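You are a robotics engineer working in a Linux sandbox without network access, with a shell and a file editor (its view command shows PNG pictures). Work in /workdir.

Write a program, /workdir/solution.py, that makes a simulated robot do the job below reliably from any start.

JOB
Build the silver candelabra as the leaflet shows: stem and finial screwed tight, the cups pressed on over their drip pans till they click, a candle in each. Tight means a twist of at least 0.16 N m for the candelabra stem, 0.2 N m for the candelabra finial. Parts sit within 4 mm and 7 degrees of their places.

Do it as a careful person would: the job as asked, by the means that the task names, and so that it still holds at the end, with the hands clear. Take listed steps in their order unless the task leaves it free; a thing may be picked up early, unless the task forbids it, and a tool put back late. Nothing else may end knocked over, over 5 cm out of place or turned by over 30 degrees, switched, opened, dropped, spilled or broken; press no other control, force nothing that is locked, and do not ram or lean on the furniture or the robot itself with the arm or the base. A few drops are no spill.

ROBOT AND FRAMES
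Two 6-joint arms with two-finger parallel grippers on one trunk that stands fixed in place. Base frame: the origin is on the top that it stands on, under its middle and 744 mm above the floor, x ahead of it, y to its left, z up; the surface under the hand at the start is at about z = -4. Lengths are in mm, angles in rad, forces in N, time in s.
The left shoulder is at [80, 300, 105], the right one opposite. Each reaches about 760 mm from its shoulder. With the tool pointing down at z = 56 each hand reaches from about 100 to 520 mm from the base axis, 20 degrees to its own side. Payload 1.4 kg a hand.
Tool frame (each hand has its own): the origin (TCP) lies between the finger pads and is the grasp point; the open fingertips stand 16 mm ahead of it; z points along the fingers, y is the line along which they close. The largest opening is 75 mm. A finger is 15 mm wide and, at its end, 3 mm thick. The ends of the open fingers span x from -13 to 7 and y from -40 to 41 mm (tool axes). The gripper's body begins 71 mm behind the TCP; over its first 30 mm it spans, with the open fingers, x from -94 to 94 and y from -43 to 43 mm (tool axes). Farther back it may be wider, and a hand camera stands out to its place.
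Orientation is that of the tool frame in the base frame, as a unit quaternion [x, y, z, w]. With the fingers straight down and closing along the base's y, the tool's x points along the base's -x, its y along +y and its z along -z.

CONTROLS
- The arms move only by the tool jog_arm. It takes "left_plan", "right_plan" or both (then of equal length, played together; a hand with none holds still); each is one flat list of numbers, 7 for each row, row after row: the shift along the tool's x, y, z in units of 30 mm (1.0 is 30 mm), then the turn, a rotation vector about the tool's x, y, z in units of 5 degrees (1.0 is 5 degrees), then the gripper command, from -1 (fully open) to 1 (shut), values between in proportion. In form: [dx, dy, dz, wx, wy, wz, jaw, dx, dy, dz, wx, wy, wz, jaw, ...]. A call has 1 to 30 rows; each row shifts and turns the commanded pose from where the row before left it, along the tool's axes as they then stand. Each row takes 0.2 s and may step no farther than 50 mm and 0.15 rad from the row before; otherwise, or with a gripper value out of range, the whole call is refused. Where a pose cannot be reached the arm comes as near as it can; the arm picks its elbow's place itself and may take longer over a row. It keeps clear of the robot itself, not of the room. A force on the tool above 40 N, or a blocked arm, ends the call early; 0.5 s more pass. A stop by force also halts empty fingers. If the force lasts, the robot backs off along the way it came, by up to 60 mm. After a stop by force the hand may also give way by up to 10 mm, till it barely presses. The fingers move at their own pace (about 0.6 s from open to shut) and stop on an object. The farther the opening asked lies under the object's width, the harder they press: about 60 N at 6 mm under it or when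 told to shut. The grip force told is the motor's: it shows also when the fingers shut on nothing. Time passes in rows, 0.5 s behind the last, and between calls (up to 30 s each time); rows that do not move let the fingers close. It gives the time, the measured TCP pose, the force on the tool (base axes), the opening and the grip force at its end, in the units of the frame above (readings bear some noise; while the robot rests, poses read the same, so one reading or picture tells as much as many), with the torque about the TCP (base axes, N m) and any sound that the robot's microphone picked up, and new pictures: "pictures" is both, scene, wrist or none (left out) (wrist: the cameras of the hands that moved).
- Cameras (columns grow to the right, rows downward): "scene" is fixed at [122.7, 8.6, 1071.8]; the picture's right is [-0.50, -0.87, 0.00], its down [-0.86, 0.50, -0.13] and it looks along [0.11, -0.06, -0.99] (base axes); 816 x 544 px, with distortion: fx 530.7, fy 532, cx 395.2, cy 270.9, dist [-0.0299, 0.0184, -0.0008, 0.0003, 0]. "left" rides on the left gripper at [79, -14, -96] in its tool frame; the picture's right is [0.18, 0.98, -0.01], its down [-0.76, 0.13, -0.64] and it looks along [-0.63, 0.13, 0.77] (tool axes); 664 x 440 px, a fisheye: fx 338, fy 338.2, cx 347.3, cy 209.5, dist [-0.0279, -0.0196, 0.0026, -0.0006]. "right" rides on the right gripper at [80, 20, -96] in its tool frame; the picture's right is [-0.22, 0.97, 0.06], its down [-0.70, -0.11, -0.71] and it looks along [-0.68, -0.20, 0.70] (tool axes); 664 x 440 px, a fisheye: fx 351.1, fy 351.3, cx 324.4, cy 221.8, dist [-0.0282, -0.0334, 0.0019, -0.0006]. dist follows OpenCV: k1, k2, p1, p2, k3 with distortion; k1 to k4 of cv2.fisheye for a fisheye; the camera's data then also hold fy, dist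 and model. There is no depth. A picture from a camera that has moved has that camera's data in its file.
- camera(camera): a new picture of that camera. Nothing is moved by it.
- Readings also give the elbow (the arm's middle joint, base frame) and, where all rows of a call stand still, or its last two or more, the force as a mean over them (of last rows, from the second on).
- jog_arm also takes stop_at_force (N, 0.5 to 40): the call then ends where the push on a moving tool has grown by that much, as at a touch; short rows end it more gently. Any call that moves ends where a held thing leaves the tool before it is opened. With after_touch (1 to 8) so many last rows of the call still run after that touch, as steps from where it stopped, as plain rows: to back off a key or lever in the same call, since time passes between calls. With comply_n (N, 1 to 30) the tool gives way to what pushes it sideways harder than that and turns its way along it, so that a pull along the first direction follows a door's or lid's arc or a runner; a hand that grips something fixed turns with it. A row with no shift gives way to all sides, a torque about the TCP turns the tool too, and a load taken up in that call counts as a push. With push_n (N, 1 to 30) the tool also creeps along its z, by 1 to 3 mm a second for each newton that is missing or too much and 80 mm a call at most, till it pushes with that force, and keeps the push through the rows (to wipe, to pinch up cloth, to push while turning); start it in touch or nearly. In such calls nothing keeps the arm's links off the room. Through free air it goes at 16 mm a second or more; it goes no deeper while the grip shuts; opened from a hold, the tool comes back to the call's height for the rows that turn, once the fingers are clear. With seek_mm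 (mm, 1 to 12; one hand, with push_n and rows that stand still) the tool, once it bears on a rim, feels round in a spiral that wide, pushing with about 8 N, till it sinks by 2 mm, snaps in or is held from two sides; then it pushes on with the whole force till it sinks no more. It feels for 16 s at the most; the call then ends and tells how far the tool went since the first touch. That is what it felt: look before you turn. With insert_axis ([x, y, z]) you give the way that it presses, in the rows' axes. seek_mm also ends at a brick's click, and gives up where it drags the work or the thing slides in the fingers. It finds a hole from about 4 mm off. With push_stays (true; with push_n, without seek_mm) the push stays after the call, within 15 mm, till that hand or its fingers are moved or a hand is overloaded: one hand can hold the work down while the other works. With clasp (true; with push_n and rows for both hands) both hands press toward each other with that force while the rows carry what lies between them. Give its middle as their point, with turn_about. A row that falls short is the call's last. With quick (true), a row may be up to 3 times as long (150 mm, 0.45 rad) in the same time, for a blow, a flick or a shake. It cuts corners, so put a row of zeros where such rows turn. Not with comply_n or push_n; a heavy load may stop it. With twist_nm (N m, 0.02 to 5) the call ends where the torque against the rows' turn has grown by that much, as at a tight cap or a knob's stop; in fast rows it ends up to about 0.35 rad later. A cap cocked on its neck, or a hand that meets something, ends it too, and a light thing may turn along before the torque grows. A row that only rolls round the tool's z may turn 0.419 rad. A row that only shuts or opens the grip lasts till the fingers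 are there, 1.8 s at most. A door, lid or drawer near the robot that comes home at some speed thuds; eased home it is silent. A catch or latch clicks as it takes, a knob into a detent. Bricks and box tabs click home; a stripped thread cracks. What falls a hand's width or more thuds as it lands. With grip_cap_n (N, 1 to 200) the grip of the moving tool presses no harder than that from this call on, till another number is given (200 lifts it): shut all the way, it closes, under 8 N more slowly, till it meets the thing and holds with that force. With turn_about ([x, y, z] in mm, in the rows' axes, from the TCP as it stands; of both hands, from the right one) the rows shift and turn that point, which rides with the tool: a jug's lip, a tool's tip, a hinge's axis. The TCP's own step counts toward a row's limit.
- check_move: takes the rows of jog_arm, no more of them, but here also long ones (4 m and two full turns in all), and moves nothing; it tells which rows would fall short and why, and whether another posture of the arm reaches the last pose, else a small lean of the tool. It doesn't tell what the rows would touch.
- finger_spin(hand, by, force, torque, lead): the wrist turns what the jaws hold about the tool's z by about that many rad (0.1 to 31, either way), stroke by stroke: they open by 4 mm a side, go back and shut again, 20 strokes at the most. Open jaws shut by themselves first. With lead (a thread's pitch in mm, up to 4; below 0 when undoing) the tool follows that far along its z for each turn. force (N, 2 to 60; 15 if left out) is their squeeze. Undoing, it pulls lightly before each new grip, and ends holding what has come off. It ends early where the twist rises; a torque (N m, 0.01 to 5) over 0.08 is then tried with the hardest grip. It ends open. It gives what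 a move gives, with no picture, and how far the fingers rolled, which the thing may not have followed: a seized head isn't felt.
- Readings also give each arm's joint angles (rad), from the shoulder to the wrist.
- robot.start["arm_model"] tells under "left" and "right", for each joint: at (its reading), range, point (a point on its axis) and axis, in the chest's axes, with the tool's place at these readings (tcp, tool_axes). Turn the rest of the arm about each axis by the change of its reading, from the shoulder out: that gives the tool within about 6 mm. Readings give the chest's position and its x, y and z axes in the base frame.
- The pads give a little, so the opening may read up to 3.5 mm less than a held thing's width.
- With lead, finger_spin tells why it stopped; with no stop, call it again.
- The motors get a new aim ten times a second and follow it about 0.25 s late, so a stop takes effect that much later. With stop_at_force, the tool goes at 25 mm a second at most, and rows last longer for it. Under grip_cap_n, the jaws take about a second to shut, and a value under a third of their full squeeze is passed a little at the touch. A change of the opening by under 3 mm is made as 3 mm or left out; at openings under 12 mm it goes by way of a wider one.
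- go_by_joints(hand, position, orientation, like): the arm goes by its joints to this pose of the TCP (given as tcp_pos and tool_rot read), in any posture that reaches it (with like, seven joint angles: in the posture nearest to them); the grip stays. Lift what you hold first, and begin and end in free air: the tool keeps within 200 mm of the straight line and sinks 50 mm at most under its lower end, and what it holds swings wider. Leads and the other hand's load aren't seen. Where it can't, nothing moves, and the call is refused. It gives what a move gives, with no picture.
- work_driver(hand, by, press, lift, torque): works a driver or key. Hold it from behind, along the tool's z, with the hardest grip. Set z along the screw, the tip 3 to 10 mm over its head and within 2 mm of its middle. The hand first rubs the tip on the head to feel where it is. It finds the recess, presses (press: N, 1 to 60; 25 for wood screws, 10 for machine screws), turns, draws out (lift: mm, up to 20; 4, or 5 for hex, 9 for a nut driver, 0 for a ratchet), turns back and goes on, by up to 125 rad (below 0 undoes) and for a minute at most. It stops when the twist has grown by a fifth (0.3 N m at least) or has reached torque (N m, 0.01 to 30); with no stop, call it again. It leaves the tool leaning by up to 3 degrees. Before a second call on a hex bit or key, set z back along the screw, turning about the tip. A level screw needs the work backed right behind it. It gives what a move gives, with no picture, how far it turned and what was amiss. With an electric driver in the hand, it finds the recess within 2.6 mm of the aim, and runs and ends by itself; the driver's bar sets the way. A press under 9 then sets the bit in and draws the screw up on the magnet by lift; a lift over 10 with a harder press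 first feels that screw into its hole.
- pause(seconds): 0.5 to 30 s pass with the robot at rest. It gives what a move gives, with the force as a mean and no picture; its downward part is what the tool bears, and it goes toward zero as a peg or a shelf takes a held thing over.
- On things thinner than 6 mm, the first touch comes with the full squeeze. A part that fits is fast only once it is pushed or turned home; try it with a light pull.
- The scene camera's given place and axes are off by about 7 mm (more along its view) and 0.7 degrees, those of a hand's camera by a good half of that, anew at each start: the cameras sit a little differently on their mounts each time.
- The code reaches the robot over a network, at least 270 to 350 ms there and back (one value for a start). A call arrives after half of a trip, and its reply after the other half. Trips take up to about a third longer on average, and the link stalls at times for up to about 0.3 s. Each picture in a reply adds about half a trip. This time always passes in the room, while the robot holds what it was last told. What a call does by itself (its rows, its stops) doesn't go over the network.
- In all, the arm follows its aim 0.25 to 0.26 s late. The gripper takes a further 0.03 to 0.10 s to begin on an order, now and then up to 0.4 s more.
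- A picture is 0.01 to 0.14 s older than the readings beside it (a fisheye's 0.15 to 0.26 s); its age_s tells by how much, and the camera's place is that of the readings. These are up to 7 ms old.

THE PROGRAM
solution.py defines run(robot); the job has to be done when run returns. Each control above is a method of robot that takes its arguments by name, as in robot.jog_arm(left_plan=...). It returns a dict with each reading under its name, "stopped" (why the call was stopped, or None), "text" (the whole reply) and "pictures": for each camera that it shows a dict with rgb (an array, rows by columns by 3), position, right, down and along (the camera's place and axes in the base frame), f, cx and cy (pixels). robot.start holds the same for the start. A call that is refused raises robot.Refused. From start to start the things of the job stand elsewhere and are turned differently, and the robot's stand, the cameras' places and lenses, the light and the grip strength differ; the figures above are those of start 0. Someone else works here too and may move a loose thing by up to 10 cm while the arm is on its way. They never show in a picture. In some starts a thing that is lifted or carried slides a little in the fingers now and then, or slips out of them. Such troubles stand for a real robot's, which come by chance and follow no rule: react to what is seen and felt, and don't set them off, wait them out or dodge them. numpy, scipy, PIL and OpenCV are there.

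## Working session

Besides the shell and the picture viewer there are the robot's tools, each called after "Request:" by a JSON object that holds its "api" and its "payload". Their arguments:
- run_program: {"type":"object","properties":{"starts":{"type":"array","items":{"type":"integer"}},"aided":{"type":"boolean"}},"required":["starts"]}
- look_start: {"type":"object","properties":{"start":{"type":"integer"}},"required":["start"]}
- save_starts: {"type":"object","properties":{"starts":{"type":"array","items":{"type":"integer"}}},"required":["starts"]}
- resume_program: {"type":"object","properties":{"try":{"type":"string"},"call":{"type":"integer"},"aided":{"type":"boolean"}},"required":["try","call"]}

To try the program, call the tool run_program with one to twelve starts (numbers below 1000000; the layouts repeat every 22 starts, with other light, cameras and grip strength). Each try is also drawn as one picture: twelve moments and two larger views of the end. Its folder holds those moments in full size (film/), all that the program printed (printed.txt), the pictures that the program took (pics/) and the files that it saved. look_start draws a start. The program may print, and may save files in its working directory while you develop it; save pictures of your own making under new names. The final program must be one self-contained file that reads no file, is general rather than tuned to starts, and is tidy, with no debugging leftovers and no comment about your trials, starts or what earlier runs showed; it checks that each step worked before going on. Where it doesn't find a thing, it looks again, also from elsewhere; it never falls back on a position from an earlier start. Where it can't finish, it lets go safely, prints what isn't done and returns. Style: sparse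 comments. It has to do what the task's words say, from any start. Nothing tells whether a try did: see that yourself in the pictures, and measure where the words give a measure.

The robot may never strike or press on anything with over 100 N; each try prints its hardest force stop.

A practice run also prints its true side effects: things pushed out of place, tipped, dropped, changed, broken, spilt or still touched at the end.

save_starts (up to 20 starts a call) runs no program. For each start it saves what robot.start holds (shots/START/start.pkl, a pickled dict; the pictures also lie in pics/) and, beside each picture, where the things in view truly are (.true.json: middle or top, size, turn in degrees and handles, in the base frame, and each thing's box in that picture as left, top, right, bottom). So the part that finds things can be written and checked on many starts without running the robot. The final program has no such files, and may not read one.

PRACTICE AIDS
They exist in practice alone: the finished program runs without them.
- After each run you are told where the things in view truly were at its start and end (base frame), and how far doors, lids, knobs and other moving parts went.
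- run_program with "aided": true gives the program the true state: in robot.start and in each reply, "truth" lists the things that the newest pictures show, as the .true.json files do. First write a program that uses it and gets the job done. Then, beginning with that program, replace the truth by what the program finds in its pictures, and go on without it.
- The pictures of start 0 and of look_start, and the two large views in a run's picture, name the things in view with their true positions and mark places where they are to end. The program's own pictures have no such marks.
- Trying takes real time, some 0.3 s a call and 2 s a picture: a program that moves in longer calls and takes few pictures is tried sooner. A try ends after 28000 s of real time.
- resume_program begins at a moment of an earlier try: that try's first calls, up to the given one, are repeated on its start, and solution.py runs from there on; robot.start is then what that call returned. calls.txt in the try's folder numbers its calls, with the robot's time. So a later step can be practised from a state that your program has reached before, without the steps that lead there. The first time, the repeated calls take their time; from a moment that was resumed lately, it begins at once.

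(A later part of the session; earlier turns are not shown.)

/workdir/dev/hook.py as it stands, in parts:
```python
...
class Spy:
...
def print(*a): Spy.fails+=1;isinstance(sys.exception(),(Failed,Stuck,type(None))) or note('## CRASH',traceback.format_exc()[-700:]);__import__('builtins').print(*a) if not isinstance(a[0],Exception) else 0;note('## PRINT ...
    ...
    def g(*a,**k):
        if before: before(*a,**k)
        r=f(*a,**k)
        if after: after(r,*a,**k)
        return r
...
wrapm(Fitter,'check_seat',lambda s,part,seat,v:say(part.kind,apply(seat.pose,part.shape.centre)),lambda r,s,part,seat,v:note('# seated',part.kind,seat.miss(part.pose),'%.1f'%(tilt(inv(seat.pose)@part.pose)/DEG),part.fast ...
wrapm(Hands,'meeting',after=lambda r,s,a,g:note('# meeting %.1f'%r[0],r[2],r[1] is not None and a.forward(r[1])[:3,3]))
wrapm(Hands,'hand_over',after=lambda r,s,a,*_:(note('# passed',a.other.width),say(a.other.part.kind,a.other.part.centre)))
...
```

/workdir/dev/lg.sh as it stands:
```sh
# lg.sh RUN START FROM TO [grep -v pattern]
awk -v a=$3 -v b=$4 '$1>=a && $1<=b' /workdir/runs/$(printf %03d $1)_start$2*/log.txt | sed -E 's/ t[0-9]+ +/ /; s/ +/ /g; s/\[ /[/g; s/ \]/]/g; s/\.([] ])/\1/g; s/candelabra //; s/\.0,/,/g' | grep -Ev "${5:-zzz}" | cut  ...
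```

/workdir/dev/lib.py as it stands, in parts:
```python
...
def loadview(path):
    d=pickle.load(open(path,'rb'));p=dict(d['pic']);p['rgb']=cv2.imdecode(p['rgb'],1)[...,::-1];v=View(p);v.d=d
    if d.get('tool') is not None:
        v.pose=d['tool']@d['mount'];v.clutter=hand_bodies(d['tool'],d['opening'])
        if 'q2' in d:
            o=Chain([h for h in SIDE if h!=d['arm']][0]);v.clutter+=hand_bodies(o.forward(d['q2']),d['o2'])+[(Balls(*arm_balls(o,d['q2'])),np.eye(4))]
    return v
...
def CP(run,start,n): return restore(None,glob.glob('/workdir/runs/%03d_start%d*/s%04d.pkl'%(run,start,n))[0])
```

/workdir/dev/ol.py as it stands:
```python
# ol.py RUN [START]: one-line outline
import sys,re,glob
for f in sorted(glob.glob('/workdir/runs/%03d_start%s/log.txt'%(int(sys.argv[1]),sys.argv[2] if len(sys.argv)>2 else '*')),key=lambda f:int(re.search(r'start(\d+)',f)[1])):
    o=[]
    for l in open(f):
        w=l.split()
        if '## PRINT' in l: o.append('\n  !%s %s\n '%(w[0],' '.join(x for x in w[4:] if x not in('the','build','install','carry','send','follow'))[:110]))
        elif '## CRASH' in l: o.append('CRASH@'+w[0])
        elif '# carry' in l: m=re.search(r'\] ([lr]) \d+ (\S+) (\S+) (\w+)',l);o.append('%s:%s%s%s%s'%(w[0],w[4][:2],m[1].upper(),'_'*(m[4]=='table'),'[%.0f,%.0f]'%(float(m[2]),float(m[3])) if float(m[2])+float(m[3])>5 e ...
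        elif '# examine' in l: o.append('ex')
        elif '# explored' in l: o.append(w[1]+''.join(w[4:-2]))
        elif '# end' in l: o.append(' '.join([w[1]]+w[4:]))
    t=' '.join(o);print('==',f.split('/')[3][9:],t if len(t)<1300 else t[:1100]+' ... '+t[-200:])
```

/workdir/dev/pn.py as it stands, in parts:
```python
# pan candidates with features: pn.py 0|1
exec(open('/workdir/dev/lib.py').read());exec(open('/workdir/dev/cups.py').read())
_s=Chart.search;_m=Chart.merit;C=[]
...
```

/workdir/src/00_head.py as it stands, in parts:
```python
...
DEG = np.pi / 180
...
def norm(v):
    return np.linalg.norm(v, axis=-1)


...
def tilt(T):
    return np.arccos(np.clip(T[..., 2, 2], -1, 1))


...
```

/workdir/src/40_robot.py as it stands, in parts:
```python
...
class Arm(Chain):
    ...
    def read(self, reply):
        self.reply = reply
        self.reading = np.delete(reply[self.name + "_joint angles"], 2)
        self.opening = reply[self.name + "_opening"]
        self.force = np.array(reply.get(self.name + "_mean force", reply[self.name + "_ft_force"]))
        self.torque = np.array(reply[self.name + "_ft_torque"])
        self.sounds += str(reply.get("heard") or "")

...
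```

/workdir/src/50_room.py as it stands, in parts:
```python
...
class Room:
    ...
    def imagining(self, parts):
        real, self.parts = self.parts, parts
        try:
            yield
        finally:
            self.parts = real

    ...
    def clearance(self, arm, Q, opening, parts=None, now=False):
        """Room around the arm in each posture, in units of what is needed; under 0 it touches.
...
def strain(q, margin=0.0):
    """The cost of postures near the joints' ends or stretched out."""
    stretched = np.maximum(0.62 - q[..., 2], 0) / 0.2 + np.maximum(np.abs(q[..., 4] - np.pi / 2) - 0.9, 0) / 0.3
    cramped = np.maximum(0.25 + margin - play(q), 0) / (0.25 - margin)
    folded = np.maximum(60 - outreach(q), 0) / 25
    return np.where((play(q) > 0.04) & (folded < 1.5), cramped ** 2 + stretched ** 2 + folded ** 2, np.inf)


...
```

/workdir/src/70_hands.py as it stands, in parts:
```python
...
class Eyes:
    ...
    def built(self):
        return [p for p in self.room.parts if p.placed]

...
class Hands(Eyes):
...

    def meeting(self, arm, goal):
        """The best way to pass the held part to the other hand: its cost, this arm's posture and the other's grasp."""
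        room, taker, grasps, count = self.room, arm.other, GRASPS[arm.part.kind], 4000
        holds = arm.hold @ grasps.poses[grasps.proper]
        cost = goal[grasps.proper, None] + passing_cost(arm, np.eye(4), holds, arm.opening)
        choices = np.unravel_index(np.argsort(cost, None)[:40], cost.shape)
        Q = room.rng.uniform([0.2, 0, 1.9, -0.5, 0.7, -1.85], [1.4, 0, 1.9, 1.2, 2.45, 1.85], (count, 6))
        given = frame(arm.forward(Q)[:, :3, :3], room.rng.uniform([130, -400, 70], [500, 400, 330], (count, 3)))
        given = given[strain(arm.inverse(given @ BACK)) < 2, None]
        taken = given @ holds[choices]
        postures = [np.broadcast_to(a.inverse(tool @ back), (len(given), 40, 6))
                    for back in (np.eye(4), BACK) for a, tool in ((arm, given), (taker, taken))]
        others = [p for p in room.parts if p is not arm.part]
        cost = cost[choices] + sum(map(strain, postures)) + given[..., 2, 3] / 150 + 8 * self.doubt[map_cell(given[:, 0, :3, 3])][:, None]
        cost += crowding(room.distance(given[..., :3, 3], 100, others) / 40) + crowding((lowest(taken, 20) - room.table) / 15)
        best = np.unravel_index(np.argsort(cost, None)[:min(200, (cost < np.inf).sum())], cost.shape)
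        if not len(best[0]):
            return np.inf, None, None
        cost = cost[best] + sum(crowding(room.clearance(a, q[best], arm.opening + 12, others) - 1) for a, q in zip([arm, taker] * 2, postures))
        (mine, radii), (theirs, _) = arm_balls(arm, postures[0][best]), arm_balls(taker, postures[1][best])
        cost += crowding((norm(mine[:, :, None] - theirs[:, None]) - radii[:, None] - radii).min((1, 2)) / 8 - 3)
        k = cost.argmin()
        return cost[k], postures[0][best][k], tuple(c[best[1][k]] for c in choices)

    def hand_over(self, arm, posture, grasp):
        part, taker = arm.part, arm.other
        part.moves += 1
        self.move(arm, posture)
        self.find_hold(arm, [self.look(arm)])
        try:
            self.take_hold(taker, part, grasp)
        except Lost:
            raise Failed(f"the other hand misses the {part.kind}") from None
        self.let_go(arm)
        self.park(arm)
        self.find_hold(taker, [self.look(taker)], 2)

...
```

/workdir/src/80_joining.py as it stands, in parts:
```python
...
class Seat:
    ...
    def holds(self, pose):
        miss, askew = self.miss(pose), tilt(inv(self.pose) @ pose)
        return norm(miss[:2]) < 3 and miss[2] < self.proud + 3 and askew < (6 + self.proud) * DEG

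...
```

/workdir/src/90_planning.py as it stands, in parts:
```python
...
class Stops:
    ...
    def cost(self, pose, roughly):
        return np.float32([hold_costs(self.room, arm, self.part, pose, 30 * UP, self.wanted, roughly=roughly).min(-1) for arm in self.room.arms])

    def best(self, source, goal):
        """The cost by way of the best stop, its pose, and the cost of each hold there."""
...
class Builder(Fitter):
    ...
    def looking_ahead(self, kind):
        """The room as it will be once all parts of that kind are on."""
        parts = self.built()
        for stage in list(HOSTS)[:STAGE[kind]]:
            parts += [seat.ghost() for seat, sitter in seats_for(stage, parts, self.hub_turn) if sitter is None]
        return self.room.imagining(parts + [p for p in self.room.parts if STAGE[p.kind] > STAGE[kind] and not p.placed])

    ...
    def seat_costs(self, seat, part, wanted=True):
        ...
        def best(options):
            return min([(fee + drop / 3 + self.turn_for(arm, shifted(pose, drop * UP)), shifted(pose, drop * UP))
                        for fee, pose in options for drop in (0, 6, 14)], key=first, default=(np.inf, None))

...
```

Request:
{"api": "run_program", "payload": {"starts": [152,144,139,136,141,145,149,153,134], "aided": true}}

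```text
start 152: the program ran to its end; ended at 852 s after 360 calls; force stops 0; side effects: none; picture: runs/039_start152/film.png
truly, at the start (base frame, mm): candelabra foot middle [259.0, -392.0, 15.0], turned -93.0 degrees; candelabra hub middle [163.0, -239.0, 2.0], turned 27.0 degrees; candelabra arm middle [554.0, -644.0, 11.0], turned -166.0 degrees; drip pan middle [497.0, -143.0, 13.0], turned 104.0 degrees; red candle middle [461.0, 5.0, 46.0], turned 109.0 degrees; candelabra arm middle [548.0, -276.0, 0.0], turned 102.0 degrees; drip pan middle [419.0, -162.0, 13.0], turned 75.0 degrees; red candle middle [383.0, -14.0, 46.0], turned 59.0 degrees; candelabra arm middle [569.0, -35.0, 0.0], turned 90.0 degrees; drip pan middle [342.0, -181.0, 13.0], turned -36.0 degrees; red candle middle [306.0, -33.0, 46.0], turned 63.0 degrees; candelabra arm middle [675.0, -641.0, 7.0], turned -15.0 degrees; drip pan middle [264.0, -200.0, 13.0], turned -78.0 degrees; red candle middle [228.0, -52.0, 46.0], turned 64.0 degrees; candelabra stem middle [490.0, -343.0, 5.0], turned 161.0 degrees; candelabra finial middle [332.0, -507.0, 5.0], turned -153.0 degrees
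truly, at the end (base frame, mm): candelabra foot middle [259.0, -392.0, 15.0], turned -93.0 degrees; candelabra hub middle [163.0, -239.0, 2.0], turned 27.0 degrees; candelabra arm middle [545.0, -644.0, 10.0], turned -166.0 degrees; drip pan middle [497.0, -143.0, 13.0], turned 104.0 degrees; red candle middle [461.0, 5.0, 46.0], turned 109.0 degrees; candelabra arm middle [557.0, -278.0, 0.0], turned 95.0 degrees; drip pan middle [419.0, -162.0, 13.0], turned 75.0 degrees; red candle middle [383.0, -14.0, 46.0], turned 59.0 degrees; candelabra arm middle [220.0, -654.0, 0.0], turned 166.0 degrees; drip pan middle [342.0, -181.0, 13.0], turned -36.0 degrees; red candle middle [306.0, -33.0, 46.0], turned 63.0 degrees; candelabra arm middle [246.0, -539.0, 0.0], turned 5.0 degrees; drip pan middle [129.0, -114.0, -3.0], turned -141.0 degrees; red candle middle [400.0, -294.0, 38.0], turned 32.0 degrees; candelabra stem middle [490.0, -343.0, 5.0], turned 161.0 degrees; candelabra finial middle [332.0, -507.0, 5.0], turned -153.0 degrees

start 144: the program ran to its end; ended at 712 s after 316 calls; force stops 0; side effects: none; picture: runs/039_start144/film.png
truly, at the start (base frame, mm): candelabra foot middle [358.0, -257.0, 15.0], turned 29.0 degrees; candelabra hub middle [380.0, -75.0, 10.0], turned -75.0 degrees; candelabra arm middle [203.0, 191.0, 3.0], turned 179.0 degrees; drip pan middle [296.0, -445.0, 13.0], turned 82.0 degrees; red candle middle [313.0, -597.0, 46.0], turned 33.0 degrees; candelabra arm middle [249.0, -93.0, 5.0], turned -163.0 degrees; drip pan middle [376.0, -437.0, 13.0], turned 150.0 degrees; red candle middle [392.0, -588.0, 46.0], turned 76.0 degrees; candelabra arm middle [293.0, -42.0, 10.0], turned 159.0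 degrees; drip pan middle [455.0, -428.0, 13.0], turned 74.0 degrees; red candle middle [472.0, -579.0, 46.0], turned 111.0 degrees; candelabra arm middle [321.0, 50.0, 9.0], turned 114.0 degrees; drip pan middle [535.0, -419.0, 13.0], turned 149.0 degrees; red candle middle [551.0, -570.0, 46.0], turned 80.0 degrees; candelabra stem middle [383.0, 30.0, 15.0], turned 115.0 degrees; candelabra finial middle [110.0, 41.0, 5.0], turned -154.0 degrees
truly, at the end (base frame, mm): candelabra foot middle [358.0, -257.0, 15.0], turned 29.0 degrees; candelabra hub middle [380.0, -75.0, 10.0], turned -75.0 degrees; candelabra arm middle [505.0, -307.0, 0.0], turned 30.0 degrees; drip pan middle [296.0, -445.0, 13.0], turned 82.0 degrees; red candle middle [313.0, -597.0, 46.0], turned 33.0 degrees; candelabra arm middle [193.0, -169.0, 0.0], turned 55.0 degrees; drip pan middle [376.0, -437.0, 13.0], turned 150.0 degrees; red candle middle [392.0, -588.0, 46.0], turned 76.0 degrees; candelabra arm middle [485.0, -153.0, 0.0], turned 136.0 degrees; drip pan middle [455.0, -428.0, 13.0], turned 74.0 degrees; red candle middle [167.0, -538.0, 38.0], turned 39.0 degrees; candelabra arm middle [194.0, -342.0, 0.0], turned 0.0 degrees; drip pan middle [535.0, -419.0, 13.0], turned 149.0 degrees; red candle middle [551.0, -570.0, 46.0], turned 80.0 degrees; candelabra stem middle [383.0, 30.0, 15.0], turned 180.0 degrees; candelabra finial middle [175.0, -451.0, 25.0], turned 124.0 degrees

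start 139: the program ran to its end; ended at 779 s after 354 calls; force stops 0; side effects: none; picture: runs/039_start139/film.png
truly, at the start (base frame, mm): candelabra foot middle [317.0, -166.0, 19.0], turned -176.0 degrees; candelabra hub middle [175.0, -256.0, 6.0], turned 71.0 degrees; candelabra arm middle [117.0, -82.0, 4.0], turned 17.0 degrees; drip pan middle [277.0, -399.0, 17.0], turned 3.0 degrees; red candle middle [286.0, -550.0, 50.0], turned 17.0 degrees; candelabra arm middle [487.0, -66.0, 7.0], turned -69.0 degrees; drip pan middle [357.0, -394.0, 17.0], turned 61.0 degrees; red candle middle [366.0, -545.0, 50.0], turned -158.0 degrees; candelabra arm middle [198.0, 150.0, 9.0], turned -81.0 degrees; drip pan middle [437.0, -389.0, 17.0], turned -86.0 degrees; red candle middle [446.0, -540.0, 50.0], turned 91.0 degrees; candelabra arm middle [500.0, 206.0, 12.0], turned -55.0 degrees; drip pan middle [517.0, -384.0, 17.0], turned -158.0 degrees; red candle middle [526.0, -535.0, 50.0], turned -28.0 degrees; candelabra stem middle [329.0, -14.0, 17.0], turned -88.0 degrees; candelabra finial middle [158.0, -20.0, 9.0], turned 177.0 degrees
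truly, at the end (base frame, mm): candelabra foot middle [317.0, -166.0, 19.0], turned -176.0 degrees; candelabra hub middle [175.0, -256.0, 6.0], turned 71.0 degrees; candelabra arm middle [511.0, -271.0, 4.0], turned -166.0 degrees; drip pan middle [277.0, -399.0, 17.0], turned 3.0 degrees; red candle middle [286.0, -550.0, 50.0], turned 17.0 degrees; candelabra arm middle [459.0, -85.0, 4.0], turned 112.0 degrees; drip pan middle [357.0, -394.0, 17.0], turned 61.0 degrees; red candle middle [110.0, 92.0, 42.0], turned -5.0 degrees; candelabra arm middle [145.0, -506.0, 4.0], turned 137.0 degrees; drip pan middle [437.0, -389.0, 17.0], turned -86.0 degrees; red candle middle [446.0, -540.0, 50.0], turned 91.0 degrees; candelabra arm middle [173.0, -121.0, 4.0], turned 130.0 degrees; drip pan middle [517.0, -384.0, 17.0], turned -158.0 degrees; red candle middle [526.0, -535.0, 50.0], turned -28.0 degrees; candelabra stem middle [327.0, -14.0, 17.0], turned -164.0 degrees; candelabra finial middle [581.0, 228.0, 29.0], turned -172.0 degrees

start 136: the program ran to its end; ended at 847 s after 377 calls; force stops 0; side effects: none; picture: runs/039_start136/film.png
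truly, at the start (base frame, mm): candelabra foot middle [329.0, -80.0, 16.0], turned -91.0 degrees; candelabra hub middle [118.0, -22.0, 4.0], turned -165.0 degrees; candelabra arm middle [451.0, 211.0, 9.0], turned 40.0 degrees; drip pan middle [206.0, -260.0, 14.0], turned 59.0 degrees; red candle middle [214.0, -412.0, 48.0], turned -46.0 degrees; candelabra arm middle [346.0, 176.0, 9.0], turned 135.0 degrees; drip pan middle [286.0, -256.0, 14.0], turned 160.0 degrees; red candle middle [294.0, -407.0, 48.0], turned -43.0 degrees; candelabra arm middle [209.0, 236.0, 9.0], turned 158.0 degrees; drip pan middle [366.0, -251.0, 14.0], turned 15.0 degrees; red candle middle [382.0, -374.0, 48.0], turned 9.0 degrees; candelabra arm middle [468.0, 84.0, 6.0], turned 175.0 degrees; drip pan middle [446.0, -247.0, 14.0], turned -137.0 degrees; red candle middle [461.0, -371.0, 48.0], turned 108.0 degrees; candelabra stem middle [460.0, -127.0, 7.0], turned -133.0 degrees; candelabra finial middle [465.0, -26.0, 6.0], turned -51.0 degrees
truly, at the end (base frame, mm): candelabra foot middle [329.0, -80.0, 16.0], turned -91.0 degrees; candelabra hub middle [118.0, -22.0, 4.0], turned -165.0 degrees; candelabra arm middle [420.0, 35.0, 1.0], turned 55.0 degrees; drip pan middle [206.0, -260.0, 14.0], turned 59.0 degrees; red candle middle [214.0, -412.0, 48.0], turned -46.0 degrees; candelabra arm middle [205.0, 22.0, 1.0], turned -51.0 degrees; drip pan middle [267.0, 62.0, -2.0], turned -162.0 degrees; red candle middle [294.0, -407.0, 48.0], turned -43.0 degrees; candelabra arm middle [567.0, -365.0, 1.0], turned 112.0 degrees; drip pan middle [366.0, -251.0, 14.0], turned 15.0 degrees; red candle middle [59.0, -122.0, 40.0], turned 112.0 degrees; candelabra arm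 middle [76.0, 100.0, 1.0], turned 162.0 degrees; drip pan middle [446.0, -247.0, 14.0], turned -137.0 degrees; red candle middle [461.0, -371.0, 48.0], turned 108.0 degrees; candelabra stem middle [440.0, -143.0, 7.0], turned -142.0 degrees; candelabra finial middle [422.0, -35.0, 6.0], turned 134.0 degrees

start 141: the program ran to its end; ended at 606 s after 264 calls; force stops 0; side effects: none; picture: runs/039_start141/film.png
truly, at the start (base frame, mm): candelabra foot middle [236.0, -341.0, 20.0], turned 87.0 degrees; candelabra hub middle [162.0, 181.0, 14.0], turned 104.0 degrees; candelabra arm middle [166.0, 45.0, 5.0], turned 14.0 degrees; drip pan middle [140.0, -486.0, 18.0], turned -23.0 degrees; red candle middle [117.0, -636.0, 52.0], turned 79.0 degrees; candelabra arm middle [339.0, -87.0, 13.0], turned -168.0 degrees; drip pan middle [219.0, -498.0, 18.0], turned -162.0 degrees; red candle middle [196.0, -648.0, 52.0], turned 129.0 degrees; candelabra arm middle [395.0, 0.0, 17.0], turned -101.0 degrees; drip pan middle [298.0, -510.0, 18.0], turned -34.0 degrees; red candle middle [275.0, -660.0, 52.0], turned -135.0 degrees; candelabra arm middle [473.0, -220.0, 5.0], turned -61.0 degrees; drip pan middle [377.0, -522.0, 18.0], turned -174.0 degrees; red candle middle [354.0, -672.0, 52.0], turned 66.0 degrees; candelabra stem middle [547.0, -22.0, 19.0], turned 103.0 degrees; candelabra finial middle [450.0, -324.0, 10.0], turned -151.0 degrees
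truly, at the end (base frame, mm): candelabra foot middle [236.0, -341.0, 20.0], turned 87.0 degrees; candelabra hub middle [162.0, 181.0, 14.0], turned 104.0 degrees; candelabra arm middle [193.0, -174.0, 5.0], turned -83.0 degrees; drip pan middle [140.0, -486.0, 18.0], turned -23.0 degrees; red candle middle [117.0, -636.0, 52.0], turned 79.0 degrees; candelabra arm middle [187.0, 27.0, 5.0], turned -68.0 degrees; drip pan middle [219.0, -498.0, 18.0], turned -162.0 degrees; red candle middle [112.0, -101.0, 44.0], turned -48.0 degrees; candelabra arm middle [415.0, -226.0, 5.0], turned 164.0 degrees; drip pan middle [298.0, -510.0, 18.0], turned -34.0 degrees; red candle middle [275.0, -660.0, 52.0], turned -135.0 degrees; candelabra arm middle [309.0, -196.0, 5.0], turned -84.0 degrees; drip pan middle [377.0, -522.0, 18.0], turned -174.0 degrees; red candle middle [354.0, -672.0, 52.0], turned 66.0 degrees; candelabra stem middle [547.0, -22.0, 19.0], turned 103.0 degrees; candelabra finial middle [417.0, -327.0, 10.0], turned 178.0 degrees

start 145: the program ran to its end; ended at 673 s after 304 calls; force stops 0; side effects: none; picture: runs/039_start145/film.png
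truly, at the start (base frame, mm): candelabra foot middle [391.0, -292.0, 14.0], turned 92.0 degrees; candelabra hub middle [233.0, -159.0, 2.0], turned -17.0 degrees; candelabra arm middle [176.0, -91.0, -1.0], turned 143.0 degrees; drip pan middle [260.0, -431.0, 12.0], turned 95.0 degrees; red candle middle [236.0, -579.0, 46.0], turned -158.0 degrees; candelabra arm middle [560.0, 109.0, -1.0], turned 130.0 degrees; drip pan middle [340.0, -428.0, 12.0], turned -88.0 degrees; red candle middle [345.0, -580.0, 46.0], turned -134.0 degrees; candelabra arm middle [417.0, -103.0, -1.0], turned 167.0 degrees; drip pan middle [420.0, -426.0, 12.0], turned -108.0 degrees; red candle middle [425.0, -578.0, 46.0], turned -26.0 degrees; candelabra arm middle [334.0, 57.0, 11.0], turned -123.0 degrees; drip pan middle [500.0, -423.0, 12.0], turned 71.0 degrees; red candle middle [505.0, -575.0, 46.0], turned 130.0 degrees; candelabra stem middle [509.0, -182.0, 5.0], turned -146.0 degrees; candelabra finial middle [167.0, -258.0, 4.0], turned -100.0 degrees
truly, at the end (base frame, mm): candelabra foot middle [391.0, -292.0, 14.0], turned 92.0 degrees; candelabra hub middle [233.0, -159.0, 2.0], turned -17.0 degrees; candelabra arm middle [126.0, -105.0, -1.0], turned 83.0 degrees; drip pan middle [260.0, -431.0, 12.0], turned 95.0 degrees; red candle middle [236.0, -579.0, 46.0], turned -158.0 degrees; candelabra arm middle [197.0, -335.0, -1.0], turned 2.0 degrees; drip pan middle [340.0, -428.0, 12.0], turned -88.0 degrees; red candle middle [414.0, -123.0, 38.0], turned 13.0 degrees; candelabra arm middle [333.0, -136.0, -1.0], turned 83.0 degrees; drip pan middle [420.0, -426.0, 12.0], turned -108.0 degrees; red candle middle [425.0, -578.0, 46.0], turned -26.0 degrees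; candelabra arm middle [120.0, -536.0, -1.0], turned 168.0 degrees; drip pan middle [500.0, -423.0, 12.0], turned 71.0 degrees; red candle middle [505.0, -575.0, 46.0], turned 130.0 degrees; candelabra stem middle [509.0, -182.0, 5.0], turned -146.0 degrees; candelabra finial middle [268.0, -220.0, 4.0], turned 158.0 degrees

start 149: the program ran to its end; ended at 740 s after 329 calls; force stops 0; side effects: none; picture: runs/039_start149/film.png
truly, at the start (base frame, mm): candelabra foot middle [323.0, -294.0, 20.0], turned -149.0 degrees; candelabra hub middle [487.0, -45.0, 15.0], turned 77.0 degrees; candelabra arm middle [332.0, 22.0, 13.0], turned -172.0 degrees; drip pan middle [274.0, -451.0, 18.0], turned 94.0 degrees; red candle middle [317.0, -597.0, 51.0], turned -117.0 degrees; candelabra arm middle [347.0, -120.0, 5.0], turned -121.0 degrees; drip pan middle [351.0, -429.0, 18.0], turned -86.0 degrees; red candle middle [394.0, -574.0, 51.0], turned 28.0 degrees; candelabra arm middle [180.0, 70.0, 10.0], turned 17.0 degrees; drip pan middle [428.0, -406.0, 18.0], turned -74.0 degrees; red candle middle [471.0, -552.0, 51.0], turned 19.0 degrees; candelabra arm middle [461.0, -133.0, 5.0], turned -179.0 degrees; drip pan middle [504.0, -383.0, 18.0], turned -147.0 degrees; red candle middle [547.0, -529.0, 51.0], turned 173.0 degrees; candelabra stem middle [452.0, 24.0, 18.0], turned 146.0 degrees; candelabra finial middle [181.0, -58.0, 11.0], turned 138.0 degrees
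truly, at the end (base frame, mm): candelabra foot middle [323.0, -294.0, 20.0], turned -149.0 degrees; candelabra hub middle [487.0, -45.0, 15.0], turned 77.0 degrees; candelabra arm middle [189.0, -184.0, 5.0], turned -74.0 degrees; drip pan middle [274.0, -451.0, 18.0], turned 94.0 degrees; red candle middle [159.0, -448.0, 43.0], turned 139.0 degrees; candelabra arm middle [355.0, -136.0, 5.0], turned 111.0 degrees; drip pan middle [351.0, -429.0, 18.0], turned -86.0 degrees; red candle middle [394.0, -574.0, 51.0], turned 28.0 degrees; candelabra arm middle [468.0, -201.0, 5.0], turned 29.0 degrees; drip pan middle [428.0, -406.0, 18.0], turned -74.0 degrees; red candle middle [471.0, -552.0, 51.0], turned 19.0 degrees; candelabra arm middle [89.0, -75.0, 5.0], turned -90.0 degrees; drip pan middle [504.0, -383.0, 18.0], turned -147.0 degrees; red candle middle [547.0, -529.0, 51.0], turned 173.0 degrees; candelabra stem middle [452.0, 24.0, 19.0], turned 146.0 degrees; candelabra finial middle [434.0, -124.0, 30.0], turned 155.0 degrees

start 153: the program ran to its end; ended at 745 s after 336 calls; force stops 0; side effects: none; picture: runs/039_start153/film.png
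truly, at the start (base frame, mm): candelabra foot middle [380.0, -223.0, 21.0], turned -176.0 degrees; candelabra hub middle [299.0, -28.0, 17.0], turned 71.0 degrees; candelabra arm middle [70.0, -116.0, 7.0], turned 79.0 degrees; drip pan middle [223.0, -481.0, 19.0], turned -56.0 degrees; red candle middle [256.0, -629.0, 53.0], turned 88.0 degrees; candelabra arm middle [479.0, 70.0, 9.0], turned 73.0 degrees; drip pan middle [301.0, -463.0, 19.0], turned 130.0 degrees; red candle middle [334.0, -612.0, 53.0], turned -28.0 degrees; candelabra arm middle [160.0, -32.0, 15.0], turned -37.0 degrees; drip pan middle [379.0, -446.0, 19.0], turned 12.0 degrees; red candle middle [412.0, -594.0, 53.0], turned -117.0 degrees; candelabra arm middle [314.0, 36.0, 18.0], turned -150.0 degrees; drip pan middle [457.0, -428.0, 19.0], turned -22.0 degrees; red candle middle [490.0, -577.0, 53.0], turned -89.0 degrees; candelabra stem middle [493.0, 7.0, 14.0], turned -62.0 degrees; candelabra finial middle [276.0, -372.0, 11.0], turned -176.0 degrees
truly, at the end (base frame, mm): candelabra foot middle [380.0, -223.0, 21.0], turned -176.0 degrees; candelabra hub middle [299.0, -28.0, 17.0], turned 71.0 degrees; candelabra arm middle [135.0, -155.0, 7.0], turned 55.0 degrees; drip pan middle [223.0, -481.0, 19.0], turned -56.0 degrees; red candle middle [518.0, 94.0, 45.0], turned 125.0 degrees; candelabra arm middle [181.0, -364.0, 7.0], turned 137.0 degrees; drip pan middle [301.0, -463.0, 19.0], turned 130.0 degrees; red candle middle [334.0, -612.0, 53.0], turned -28.0 degrees; candelabra arm middle [220.0, -162.0, 7.0], turned 55.0 degrees; drip pan middle [379.0, -446.0, 19.0], turned 12.0 degrees; red candle middle [412.0, -594.0, 53.0], turned -117.0 degrees; candelabra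 arm middle [101.0, -548.0, 7.0], turned 111.0 degrees; drip pan middle [457.0, -428.0, 19.0], turned -22.0 degrees; red candle middle [490.0, -577.0, 53.0], turned -89.0 degrees; candelabra stem middle [493.0, 7.0, 14.0], turned -62.0 degrees; candelabra finial middle [290.0, -355.0, 32.0], turned 172.0 degrees

start 134: the program ran to its end; ended at 829 s after 385 calls; force stops 0; side effects: none; picture: runs/039_start134/film.png
truly, at the start (base frame, mm): candelabra foot middle [341.0, -127.0, 20.0], turned -135.0 degrees; candelabra hub middle [148.0, 60.0, 8.0], turned -74.0 degrees; candelabra arm middle [277.0, 154.0, 14.0], turned 143.0 degrees; drip pan middle [234.0, -304.0, 18.0], turned -83.0 degrees; red candle middle [252.0, -455.0, 52.0], turned 89.0 degrees; candelabra arm middle [533.0, 193.0, 10.0], turned 96.0 degrees; drip pan middle [313.0, -295.0, 18.0], turned -10.0 degrees; red candle middle [332.0, -446.0, 52.0], turned 67.0 degrees; candelabra arm middle [352.0, 106.0, 14.0], turned -141.0 degrees; drip pan middle [393.0, -285.0, 18.0], turned -83.0 degrees; red candle middle [411.0, -436.0, 52.0], turned 5.0 degrees; candelabra arm middle [474.0, 171.0, 14.0], turned -80.0 degrees; drip pan middle [472.0, -275.0, 18.0], turned -71.0 degrees; red candle middle [490.0, -426.0, 52.0], turned 94.0 degrees; candelabra stem middle [174.0, -152.0, 11.0], turned -159.0 degrees; candelabra finial middle [414.0, 155.0, 18.0], turned -174.0 degrees
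truly, at the end (base frame, mm): candelabra foot middle [341.0, -127.0, 20.0], turned -135.0 degrees; candelabra hub middle [148.0, 60.0, 8.0], turned -74.0 degrees; candelabra arm middle [142.0, 143.0, 6.0], turned -166.0 degrees; drip pan middle [234.0, -304.0, 18.0], turned -83.0 degrees; red candle middle [388.0, 10.0, 44.0], turned 131.0 degrees; candelabra arm middle [604.0, -367.0, 6.0], turned 55.0 degrees; drip pan middle [281.0, 13.0, 2.0], turned 69.0 degrees; red candle middle [332.0, -446.0, 52.0], turned 67.0 degrees; candelabra arm middle [469.0, -6.0, 6.0], turned 84.0 degrees; drip pan middle [393.0, -285.0, 18.0], turned -83.0 degrees; red candle middle [411.0, -436.0, 52.0], turned 5.0 degrees; candelabra arm middle [196.0, -35.0, 6.0], turned 53.0 degrees; drip pan middle [472.0, -275.0, 18.0], turned -71.0 degrees; red candle middle [490.0, -426.0, 52.0], turned 94.0 degrees; candelabra stem middle [174.0, -152.0, 11.0], turned -159.0 degrees; candelabra finial middle [481.0, -97.0, 31.0], turned 98.0 degrees
```

```bash
cd /workdir; grep -h -A8 CRASH runs/039_start144/log.txt | head -14 | cut -c1-200; grep -c passed runs/039*/log.txt; python3 dev/ol.py 39 152 | cut -c1-200
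```

```text
runs/039_start134/log.txt:4
runs/039_start136/log.txt:3
runs/039_start139/log.txt:3
runs/039_start141/log.txt:2
runs/039_start144/log.txt:3
runs/039_start145/log.txt:2
runs/039_start149/log.txt:4
runs/039_start152/log.txt:1
runs/039_start153/log.txt:5
== 152 t230{} ex 112:arR_[15,7] 
  !123 arm is gone mr set_aside pick take_hold
  ex 142:arR_[14,inf] 169:arL_[3,7] 
  !196 other hand misses arm mr hand_over
  
  !202 arm is gone recover set_down put_down reach move check_hold
  217:arL_[3,15] 235:arL_[6,6] 271:arR_[2,8] 
  !281 arm is gone mr pick take_hold
  290:paL_[0,6] 311:caR_[1,8] 
  !337 other hand misses candle mr hand_over
  359:fiR_[2,34] t852 real 915 busy 657 cpu 94 mem 373
```

```bash
cd /workdir && for s in 134 136 139 141 144 145 149 152 153; do echo "== $s"; grep -E "# (carry|meeting|passed)|## " runs/039_start$s/log.txt | sed -E 's/np.int64//g; s/ t[0-9]+ #+//; s/build mr//; s/carry ([a-z]+) \[[^]]*\]/\1/; s/table.*//; s/PRINT the//' | tr '\n' '|' | cut -c1-1500; echo; done
```

```text
== 134
103 arm r 1085 0.8 6.5 |112 meeting 7.7 ((111), (0)) [ 245.4 -104.7  109.1]|131 passed 8.2|141 arm r 4865 2.3 4.0 |151 meeting 5.0 ((351), (0)) [379.4  42.4 127.3]|170 passed 8.0|179 arm r 1106 0.9 4.5 |192 meeting 61.0 ((233), (0)) [258.6 129.5  84.8]|201 arm l 1114 0.8 7.5 |213 meeting 9.3 ((116), (0)) [286.  -35.8 222.7]|232 passed 7.5|243 pan l 55 0.4 5.9 |255 meeting 85.7 ((8), (1)) [273.9  46.8  90.8]|278 cup r 49 0.4 8.4 |288 meeting 17.6 ((8), (13)) [377.6 -35.2  82.8]|303  other hand misses the cup  hand_over|328 candle r 51 1.7 7.4 |338 meeting 33.0 ((14), (19)) [319.8 185.5  82.9]|347 finial l 159 1.9 5.6 |357 meeting 7.6 ((2), (0)) [ 299.1 -169.4   80.7]|376 passed 25.5|

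== 136
103 arm l 1093 0.6 6.8 |110 meeting 9.2 ((71), (0)) [477.7  48.5 177.8]|128 passed 8.8|149 arm r 1053 0.9 4.3 |160 meeting 5.5 ((71), (0)) [388.3  91.7  85.7]|179 passed 9.0|200 arm r 1154 1.1 5.7 |209 meeting 59.6 ((237), (0)) [238.1 258.2  83.2]|219 arm l 1452 2.9 5.8 |231 meeting 8.8 ((356), (0)) [351.7   7.5 146.5]|248 passed 8.6|257 pan l 53 0.4 5.5 |268 meeting 83.9 ((8), (4)) [388.1 219.   79.3]|289 cup r 52 0.4 8.4 |297 meeting 17.6 ((12), (13)) [338.9 240.7  81.8]|312  other hand misses the cup  hand_over|337 candle r 51 1.2 7.4 |346 meeting 22.9 ((16), (22)) [330.5 280.4  87.2]|355 finial r 116 2.6 4.9 |363  finial is gone  pick follow send send check_hold|

== 139
112 cup r 62 9.4 0.0 |132 arm l 1093 0.6 6.8 |144 meeting 8.5 ((71), (0)) [291.4 -54.3 163.3]|163 passed 8.3|174 arm r 1085 0.8 4.1 |183 meeting 5.3 ((71), (0)) [462.2  -0.8  96.2]|202 passed 8.0|211 arm r 4814 2.7 6.5 |222 meeting 77.7 ((23), (0)) [355.4 135.9 100.3]|232 arm l 4866 2.1 4.3 |242 meeting 5.9 ((356), (0)) [404.7 -40.5 197.2]|248  other hand misses the arm  hand_over|284 pan l 0 inf 7.7 |284 cup r 52 0.4 8.3 |293 meeting 24.5 ((6), (13)) [229.8  81.4  88.9]|302 candle r 51 1.3 7.4 |310 meeting 36.6 ((14), (15)) [465.2  32.5  84.6]|319 finial r 116 2.4 4.9 |326 meeting 6.8 ((4), (12)) [ 365.4 -238.4   90. ]|343 passed 25.9|

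== 141
103 arm l 1451 2.8 25.6 |110 meeting 44.7 ((744), (0)) [ 278.3 -179.5   80.1]|119 arm r 4865 2.1 6.9 |132 meeting 8.1 ((187), (0)) [492.8  81.2 142. ]|150 passed 7.8|159 arm r 189 0.2 6.4 |169 meeting 7.1 ((966), (0)) [190.2  53.4  73.9]|187 passed 7.5|210 arm r 801 1.0 9.0 |220 meeting 66.6 ((145), (0)) [302.7  89.7  87.9]|229 pan l 0 inf 7.8 |229 candle r 51 1.2 7.4 |238 meeting 21.7 ((16), (14)) [ 386.2 -102.7   82.6]|247 finial r 128 3.3 7.5 |255 meeting 31.7 ((16), (12)) [377.6 -35.2  82.8]|

== 144
119 arm l 1053 0.5 6.6 |129 meeting 9.6 ((71), (0)) [190.3 -55.9 211.5]|149 passed 7.6|159 arm r 1081 1.6 4.0 |168 meeting 4.8 ((71), (0)) [ 320.1 -130.5  107.2]|186 passed 8.1|195 arm r 1074 1.2 4.6 |207 meeting 58.1 ((225), (0)) [288.5 -61.3  81.1]|216 arm r 1368 3.4 8.6 |224 meeting 59.1 ((658), (0)) [327.   85.8  97.7]|242 pan l 0 inf 7.7 |242 cup r 52 0.4 8.3 |250 meeting 24.7 ((12), (13)) [237.2  41.6  79.1]|259 candle r 51 1.5 7.4 |267 meeting 22.9 ((16), (15)) [255.4  97.1  78.6]|276 finial l 163 2.0 5.0 |288 meeting 6.7 ((5), (0)) [424.4  98.3  82.7]|307 passed 25.6|

== 145
103 arm l 4865 2.2 5.1 |110 meeting 6.5 ((111), (0)) [301.2 136.2 180.1]|128 passed 7.7|138 arm r 1085 0.9 5.2 |145 meeting 7.4 ((111), (0)) [457.1 -57.6 109.9]|162 passed 7.6|171 arm l 1089 0.7 9.0 |179 meeting 61.5 ((477), (0)) [491.5  81.4  98.9]|188 arm r 1114 2.0 9.4 |200 meeting 83.4 ((149), (0)) [471.9  69.1  80.3]|209 pan l 0 inf 7.7 |209 cup r 52 1.8 8.4 |217  cup is gone  pick follow send send check_hold|241 candle r 51 1.2 7.4 |249 meeting 36.0 ((14), (15)) [434.6  91.   75.1]|258 finial r 10 2.0 13.7 |266 meeting 17.0 ((18), (12)) [294.1  58.8  76. ]|281  other hand misses the finial  hand_over|

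== 149
103 arm l 1089 0.7 6.7 |112 meeting 8.7 ((71), (0)) [477.7  48.5 177.8]|131 passed 9.0|152 arm r 1085 0.8 4.1 |161 meeting 5.2 ((71), (0)) [ 325.4 -234.2   94.1]|180 passed 7.7|189 arm r 177 0.4 7.1 |201 meeting 8.1 ((966), (0)) [249.3 -95.8  89.9]|218 passed 7.4|239 arm r 866 1.4 10.6 |246 meeting 96.9 ((189), (0)) [385.8  64.6  84.5]|256 pan l 0 inf 7.7 |256 cup r 52 0.6 8.4 |264 meeting 24.7 ((10), (13)) [295.7  19.6  83.5]|273 candle r 51 1.2 7.4 |281 meeting 25.6 ((16), (18)) [ 270.4 -153.8   88.2]|290 finial l 115 1.9 4.9 |301 meeting 5.9 ((4), (0)) [257.   45.4  91.7]|320 passed 25.6|

== 152
112 arm r 4689 14.8 6.7 |123  arm is gone  set_aside carry pick take_hold|142 arm r 1964 13.5 inf |169 arm l 802 3.0 7.3 |181 meeting 8.6 ((116), (0)) [213.5  11.6 185.2]|196  other hand misses the arm  hand_over|202  arm is gone build recover set_down put_down reach move follow send send check_hold|217 arm l 4827 3.2 14.6 |226 meeting 50.3 ((31), (0)) [355.  -82.6 245.8]|235 arm l 803 6.5 6.0 |244 meeting 8.1 ((233), (0)) [ 440.5 -193.4   87.8]|262 passed 8.8|271 arm r 1074 1.7 8.0 |281  arm is gone  pick take_hold|290 pan l 10 0.1 6.1 |302 meeting 94.7 ((6), (3)) [ 367.7 -314.1   76.8]|311 candle r 69 1.4 8.1 |322 meeting 16.2 ((16), (14)) [135.2 -74.7  78.3]|337  other hand misses the candle  hand_over|359 finial r 114 2.5 34.5 |

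== 153
103 arm l 4865 2.4 5.1 |110 meeting 6.4 ((111), (0)) [301.2 136.2 180.1]|129 passed 7.7|141 arm r 1085 0.8 4.1 |151 meeting 5.5 ((71), (0)) [ 354.1 -188.7   98.5]|168 passed 8.0|177 arm l 1078 0.5 6.9 |184 meeting 13.5 ((233), (0)) [ 327.7 -140.1  108.4]|201 passed 8.8|210 arm l 4867 2.6 5.6 |222 meeting 8.2 ((396), (0)) [475.6  88.7 274.2]|241 passed 8.0|262 pan l 0 inf 7.7 |262 cup r 52 0.5 8.5 |271 meeting 31.7 ((6), (13)) [ 386.2 -102.7   82.6]|281 candle r 51 1.2 7.4 |289 meeting 34.8 ((14), (18)) [ 311.1 -145.8   82.8]|299 finial r 159 2.0 7.0 |307 meeting 8.6 ((6), (12)) [464.5  -4.2 132.9]|324 passed 25.5|
```

```bash
cd /workdir && cat > dev/mt.py <<'E'
# meeting cases of run 039
exec(open('/workdir/dev/lib.py').read());import re
def cases(kinds=('arm',)):
    for s in (134,136,139,141,144,145,149,152,153):
        todo=8;L=open(f'/workdir/runs/039_start{s}/log.txt').read().splitlines()
        for l in L:
            w=l.split()
            if '# carry' in l and 'lean' not in l: todo-=1;n0=int(w[0]);kind=w[4]
            if '# meeting' in l and kind in kinds:
                B=CP(39,s,n0)[0];d=loadview(f'/workdir/runs/039_start{s}/v%04d.pkl'%int(w[0])).d;arm=[a for a in B.arms if a.name==d['arm']][0]
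                with B.looking_ahead(kind):
                    ghosts=[p for p in B.built() if p.kind==kind];g=ghosts[todo%len(ghosts)]
                    with B.room.imagining([p for p in B.room.parts if p.kind!=kind]): goal=B.seat_costs(g.seat,g)
                arm.part=min([p for p in B.room.parts if p.kind==kind],key=lambda p:norm(p.centre-d['tool'][:3,3]));arm.hold=d['hold'];arm.opening=d['opening']
                yield s,int(w[0]),float(w[4]),B,arm,goal[B.arms.index(arm.other)]
E
cat > /tmp/a.py <<'E'
exec(open('/workdir/dev/mt.py').read())
import inspect,textwrap
src=open('/workdir/src/70_hands.py').read();src=textwrap.dedent(src[src.index('    def meeting'):src.index('    def hand_over')]).replace("    k = cost.argmin()\n","""    k = cost.argmin()
    print('   clear',[round(float(room.clearance(a, q[best][k:k+1], arm.opening + 12, others)[0]),1) for a, q in zip([arm, taker] * 2, postures)],'gap %.0f'%(norm(mine[k,:,None]-theirs[k])-radii[:,None]-radii).min(),np.unravel_index((norm(mine[k,:,None]-theirs[k])-radii[:,None]-radii).argmin(),(len(radii),)*2),'n',len(given),'grasps',len(set(best[1])),'ang %.0f'%(tilt(holds[choices][best[1][k]])/DEG),'strain',[round(float(strain(q[best][k])),1) for q in postures])
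""");exec(src)
for s,n,c,B,arm,goal in cases(('arm','pan')):
    if c>12: print(s,n,arm.part.kind,c,'%.1f'%meeting(B,arm,goal)[0])
E
export OMP_NUM_THREADS=1; python3 /tmp/a.py | sed 's/np.int64//g'
```

```text
   clear [3.5, 8.1, 5.3, 3.7] gap 49 ((35), (39)) n 1694 grasps 4 ang 106 strain [0.0, 0.0, 0.0, 0.0]
134 192 arm 61.0 5.7
   clear [9.3, 16.9, 6.6, 20.9] gap -29 ((25), (47)) n 1634 grasps 3 ang 53 strain [0.0, 0.0, 0.0, 0.0]
134 255 pan 85.7 90.4
   clear [3.4, 4.2, 5.7, 4.1] gap 1 ((45), (29)) n 1616 grasps 2 ang 78 strain [0.0, 0.0, 0.0, 0.0]
136 209 arm 59.6 41.5
   clear [10.9, 12.7, 14.8, 17.9] gap -23 ((35), (26)) n 1733 grasps 3 ang 60 strain [0.0, 0.0, 0.0, 0.0]
136 268 pan 83.9 78.6
   clear [4.4, 9.8, 13.0, 13.4] gap -18 ((45), (27)) n 1680 grasps 2 ang 68 strain [0.0, 0.0, 0.0, 0.0]
139 222 arm 77.7 71.6
   clear [14.7, 10.3, 18.1, 9.8] gap 13 ((45), (48)) n 1687 grasps 1 ang 82 strain [0.0, 0.0, 0.0, 0.0]
141 110 arm 44.7 44.3
   clear [10.7, 4.5, 12.0, 4.9] gap -9 ((45), (32)) n 1627 grasps 4 ang 43 strain [0.0, 0.0, 0.0, 0.0]
141 220 arm 66.6 61.1
   clear [15.0, 11.6, 13.4, 14.2] gap -7 ((40), (29)) n 1662 grasps 2 ang 78 strain [0.0, 0.0, 0.0, 0.0]
144 207 arm 58.1 53.0
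   clear [6.4, 3.5, 14.7, 7.5] gap -4 ((48), (45)) n 1723 grasps 3 ang 43 strain [0.0, 0.0, 0.0, 0.0]
144 224 arm 59.1 51.0
   clear [12.1, 4.6, 13.0, 4.4] gap -3 ((49), (39)) n 1710 grasps 5 ang 32 strain [0.0, 0.0, 0.0, 0.0]
145 179 arm 61.5 52.1
   clear [11.8, 10.4, 15.1, 14.0] gap -27 ((26), (29)) n 1654 grasps 4 ang 39 strain [0.0, 0.0, 0.0, 0.0]
145 200 arm 83.4 90.1
   clear [9.5, 17.3, 12.0, 18.6] gap -31 ((26), (33)) n 1761 grasps 2 ang 28 strain [0.0, 0.0, 0.0, 0.0]
149 246 arm 96.9 97.9
   clear [8.1, 15.0, 10.7, 12.0] gap 20 ((29), (26)) n 1682 grasps 2 ang 67 strain [0.0, 0.0, 0.0, 0.0]
152 226 arm 50.3 25.1
   clear [4.4, 9.9, 5.1, 14.7] gap -32 ((41), (25)) n 1703 grasps 3 ang 47 strain [0.0, 0.0, 0.0, 0.0]
152 302 pan 94.7 95.5
   clear [4.3, 13.2, 7.0, 15.1] gap 30 ((40), (29)) n 1687 grasps 6 ang 84 strain [0.0, 0.0, 0.0, 0.0]
153 184 arm 13.5 8.9
```

```bash
cd /workdir && (sh dev/lg.sh 39 139 240 252; sh dev/lg.sh 39 152 112 145;  sh dev/lg.sh 39 152 180 203; sh dev/lg.sh 39 152 271 281; sh dev/lg.sh 39 136 355 363;  sh dev/lg.sh 39 145 209 217) | grep -v peek | cut -c1-170; ls runs/039_start139/f024[5-9]* runs/039_start152/f01[89]* runs/039_start152/f027*
```

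```text
242 hold l arm 0.41 [-0.6 0.1 -2.6] [0.7 0.2 0.3]
242 picked 7.0
242 T arm [480, 202, 47.0] yaw -55.0 tilt 82 d [7 2.6 -7.2]
242 # meeting 5.9 (np.int64(356), np.int64(0)) [404.7 -40.5 197.2]
245 hold l arm 0.33 [-17.4 1.3 2.2] [17.4 3.7 4.9]
248 take_hold r arm 0.14 [-0.2 -1.3 10.2] [0.8 -0.5 -1.6]
248 ## PRINT the other hand misses the arm build mr hand_over
248 # recover
112 # carry arm [663 -641 11] r 4689 14.8 6.7 table [212 -540 3] lean 99
115 take_hold r arm 0.32 [0.2 1.4 -0.1] [0.4 -0.3 -0.9]
123 ## PRINT the arm is gone build mr set_aside carry pick take_hold
123 # recover
133 search arm[669 -647]1.4 | arm[652 -642]0.7
133 # examine arm [669.1 -646.7 9.8] 1.39
142 # carry arm [670 -648 8] r 1964 13.5 inf table [167 -571 3] lean 67
145 take_hold r arm 0.37 [4.7 -2.9 3.4] [-1.2 0.2 -2.1]
181 hold l arm 0.41 [-0.3 1.8 2.3] [6.4 2.6 0.5]
181 picked 7.1
181 T arm [562, -15, 37.0] yaw 90.0 tilt 74 d [9.1 -0.2 -6.5]
181 # meeting 8.6 (np.int64(116), np.int64(0)) [213.5 11.6 185.2]
184 hold l arm 0.35 [1.9 2 -6] [7 -3 4.7]
187 take_hold r arm 0.38 [-0.1 -8.1 0.1] [4.1 1.3 6.1]
190 r around [190.2 -18.3 165.3] lag [-0.6 0.2 -0.1 -1.3 -0.9 -0.7] F [-1.7 -0 0.2] [-4 6 -5] o 19.4
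190 l giver [212 11.5 185.5] lag [0.3 -0.7 0.4 -1.9 -0.7 -0.4] F [1.5 -0.7 0.6] [5 6 1] o 7.1
192 T arm [207, -6, 165.0] yaw 24.0 tilt 75 d [13 1.4 -7.5]
196 ## PRINT the other hand misses the arm build mr hand_over
196 # recover
201 !! {'stopped': 'stopped in row 26 (left hand): the held thing left the tool; the commanded pose is now the measured one', 'sto
202 ## PRINT the arm is gone build recover set_down put_down reach move follow send send check_hold
202 # recover
271 put_down r arm 0.33 [-3.5 5.5 -2] [-2 3.8 -2.3]
271 # carry arm [537 -275 6] r 1074 1.7 8.0 table 0.4178501722481778
274 take_hold r arm 0.29 [-3 0.3 -1.1] [-2.1 -1.2 -0.1]
281 ## PRINT the arm is gone build mr pick take_hold
281 # recover
355 put_down r candle 0.72 [1.6 -3.1 -1.1] [-0.3 -0.1 6.7]
355 # carry finial [467 -23 9] r 116 2.6 4.9 table 0.175
358 take_hold r finial 0.32 [1.5 2.1 0.2] [-1.3 1.1 -1]
362 !! {'stopped': 'stopped in row 8 (right hand): the held thing left the tool; the commanded pose is now the measured one', 'sto
363 ## PRINT the finial is gone build mr pick follow send send check_hold
363 # recover
209 put_down r arm 0.36 [-0.7 -2.2 -0.5] [1.3 -0.6 0.2]
209 # carry pan [501 -428 14] l 0 inf 7.7 table 0.13144444444444445
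209 # carry cup [383 -518 16] r 52 1.8 8.4 table 0.6291026939974735
212 take_hold r cup 0.27 [0.1 -1 0.9] [-1.9 0.8 -1]
216 !! {'stopped': 'stopped in row 8 (right hand): the held thing left the tool; the commanded pose is now the measured one', 'sto
217 ## PRINT the cup is gone build mr pick follow send send check_hold
217 # recover
runs/039_start139/f0245_hold_arm.jpg
runs/039_start139/f0248_take_hold_arm.jpg
runs/039_start152/f0181_hold_arm.jpg
runs/039_start152/f0184_hold_arm.jpg
runs/039_start152/f0187_take_hold_arm.jpg
runs/039_start152/f0191_around.jpg
runs/039_start152/f0192_around.jpg
runs/039_start152/f0271_put_down_arm.jpg
runs/039_start152/f0274_take_hold_arm.jpg
```

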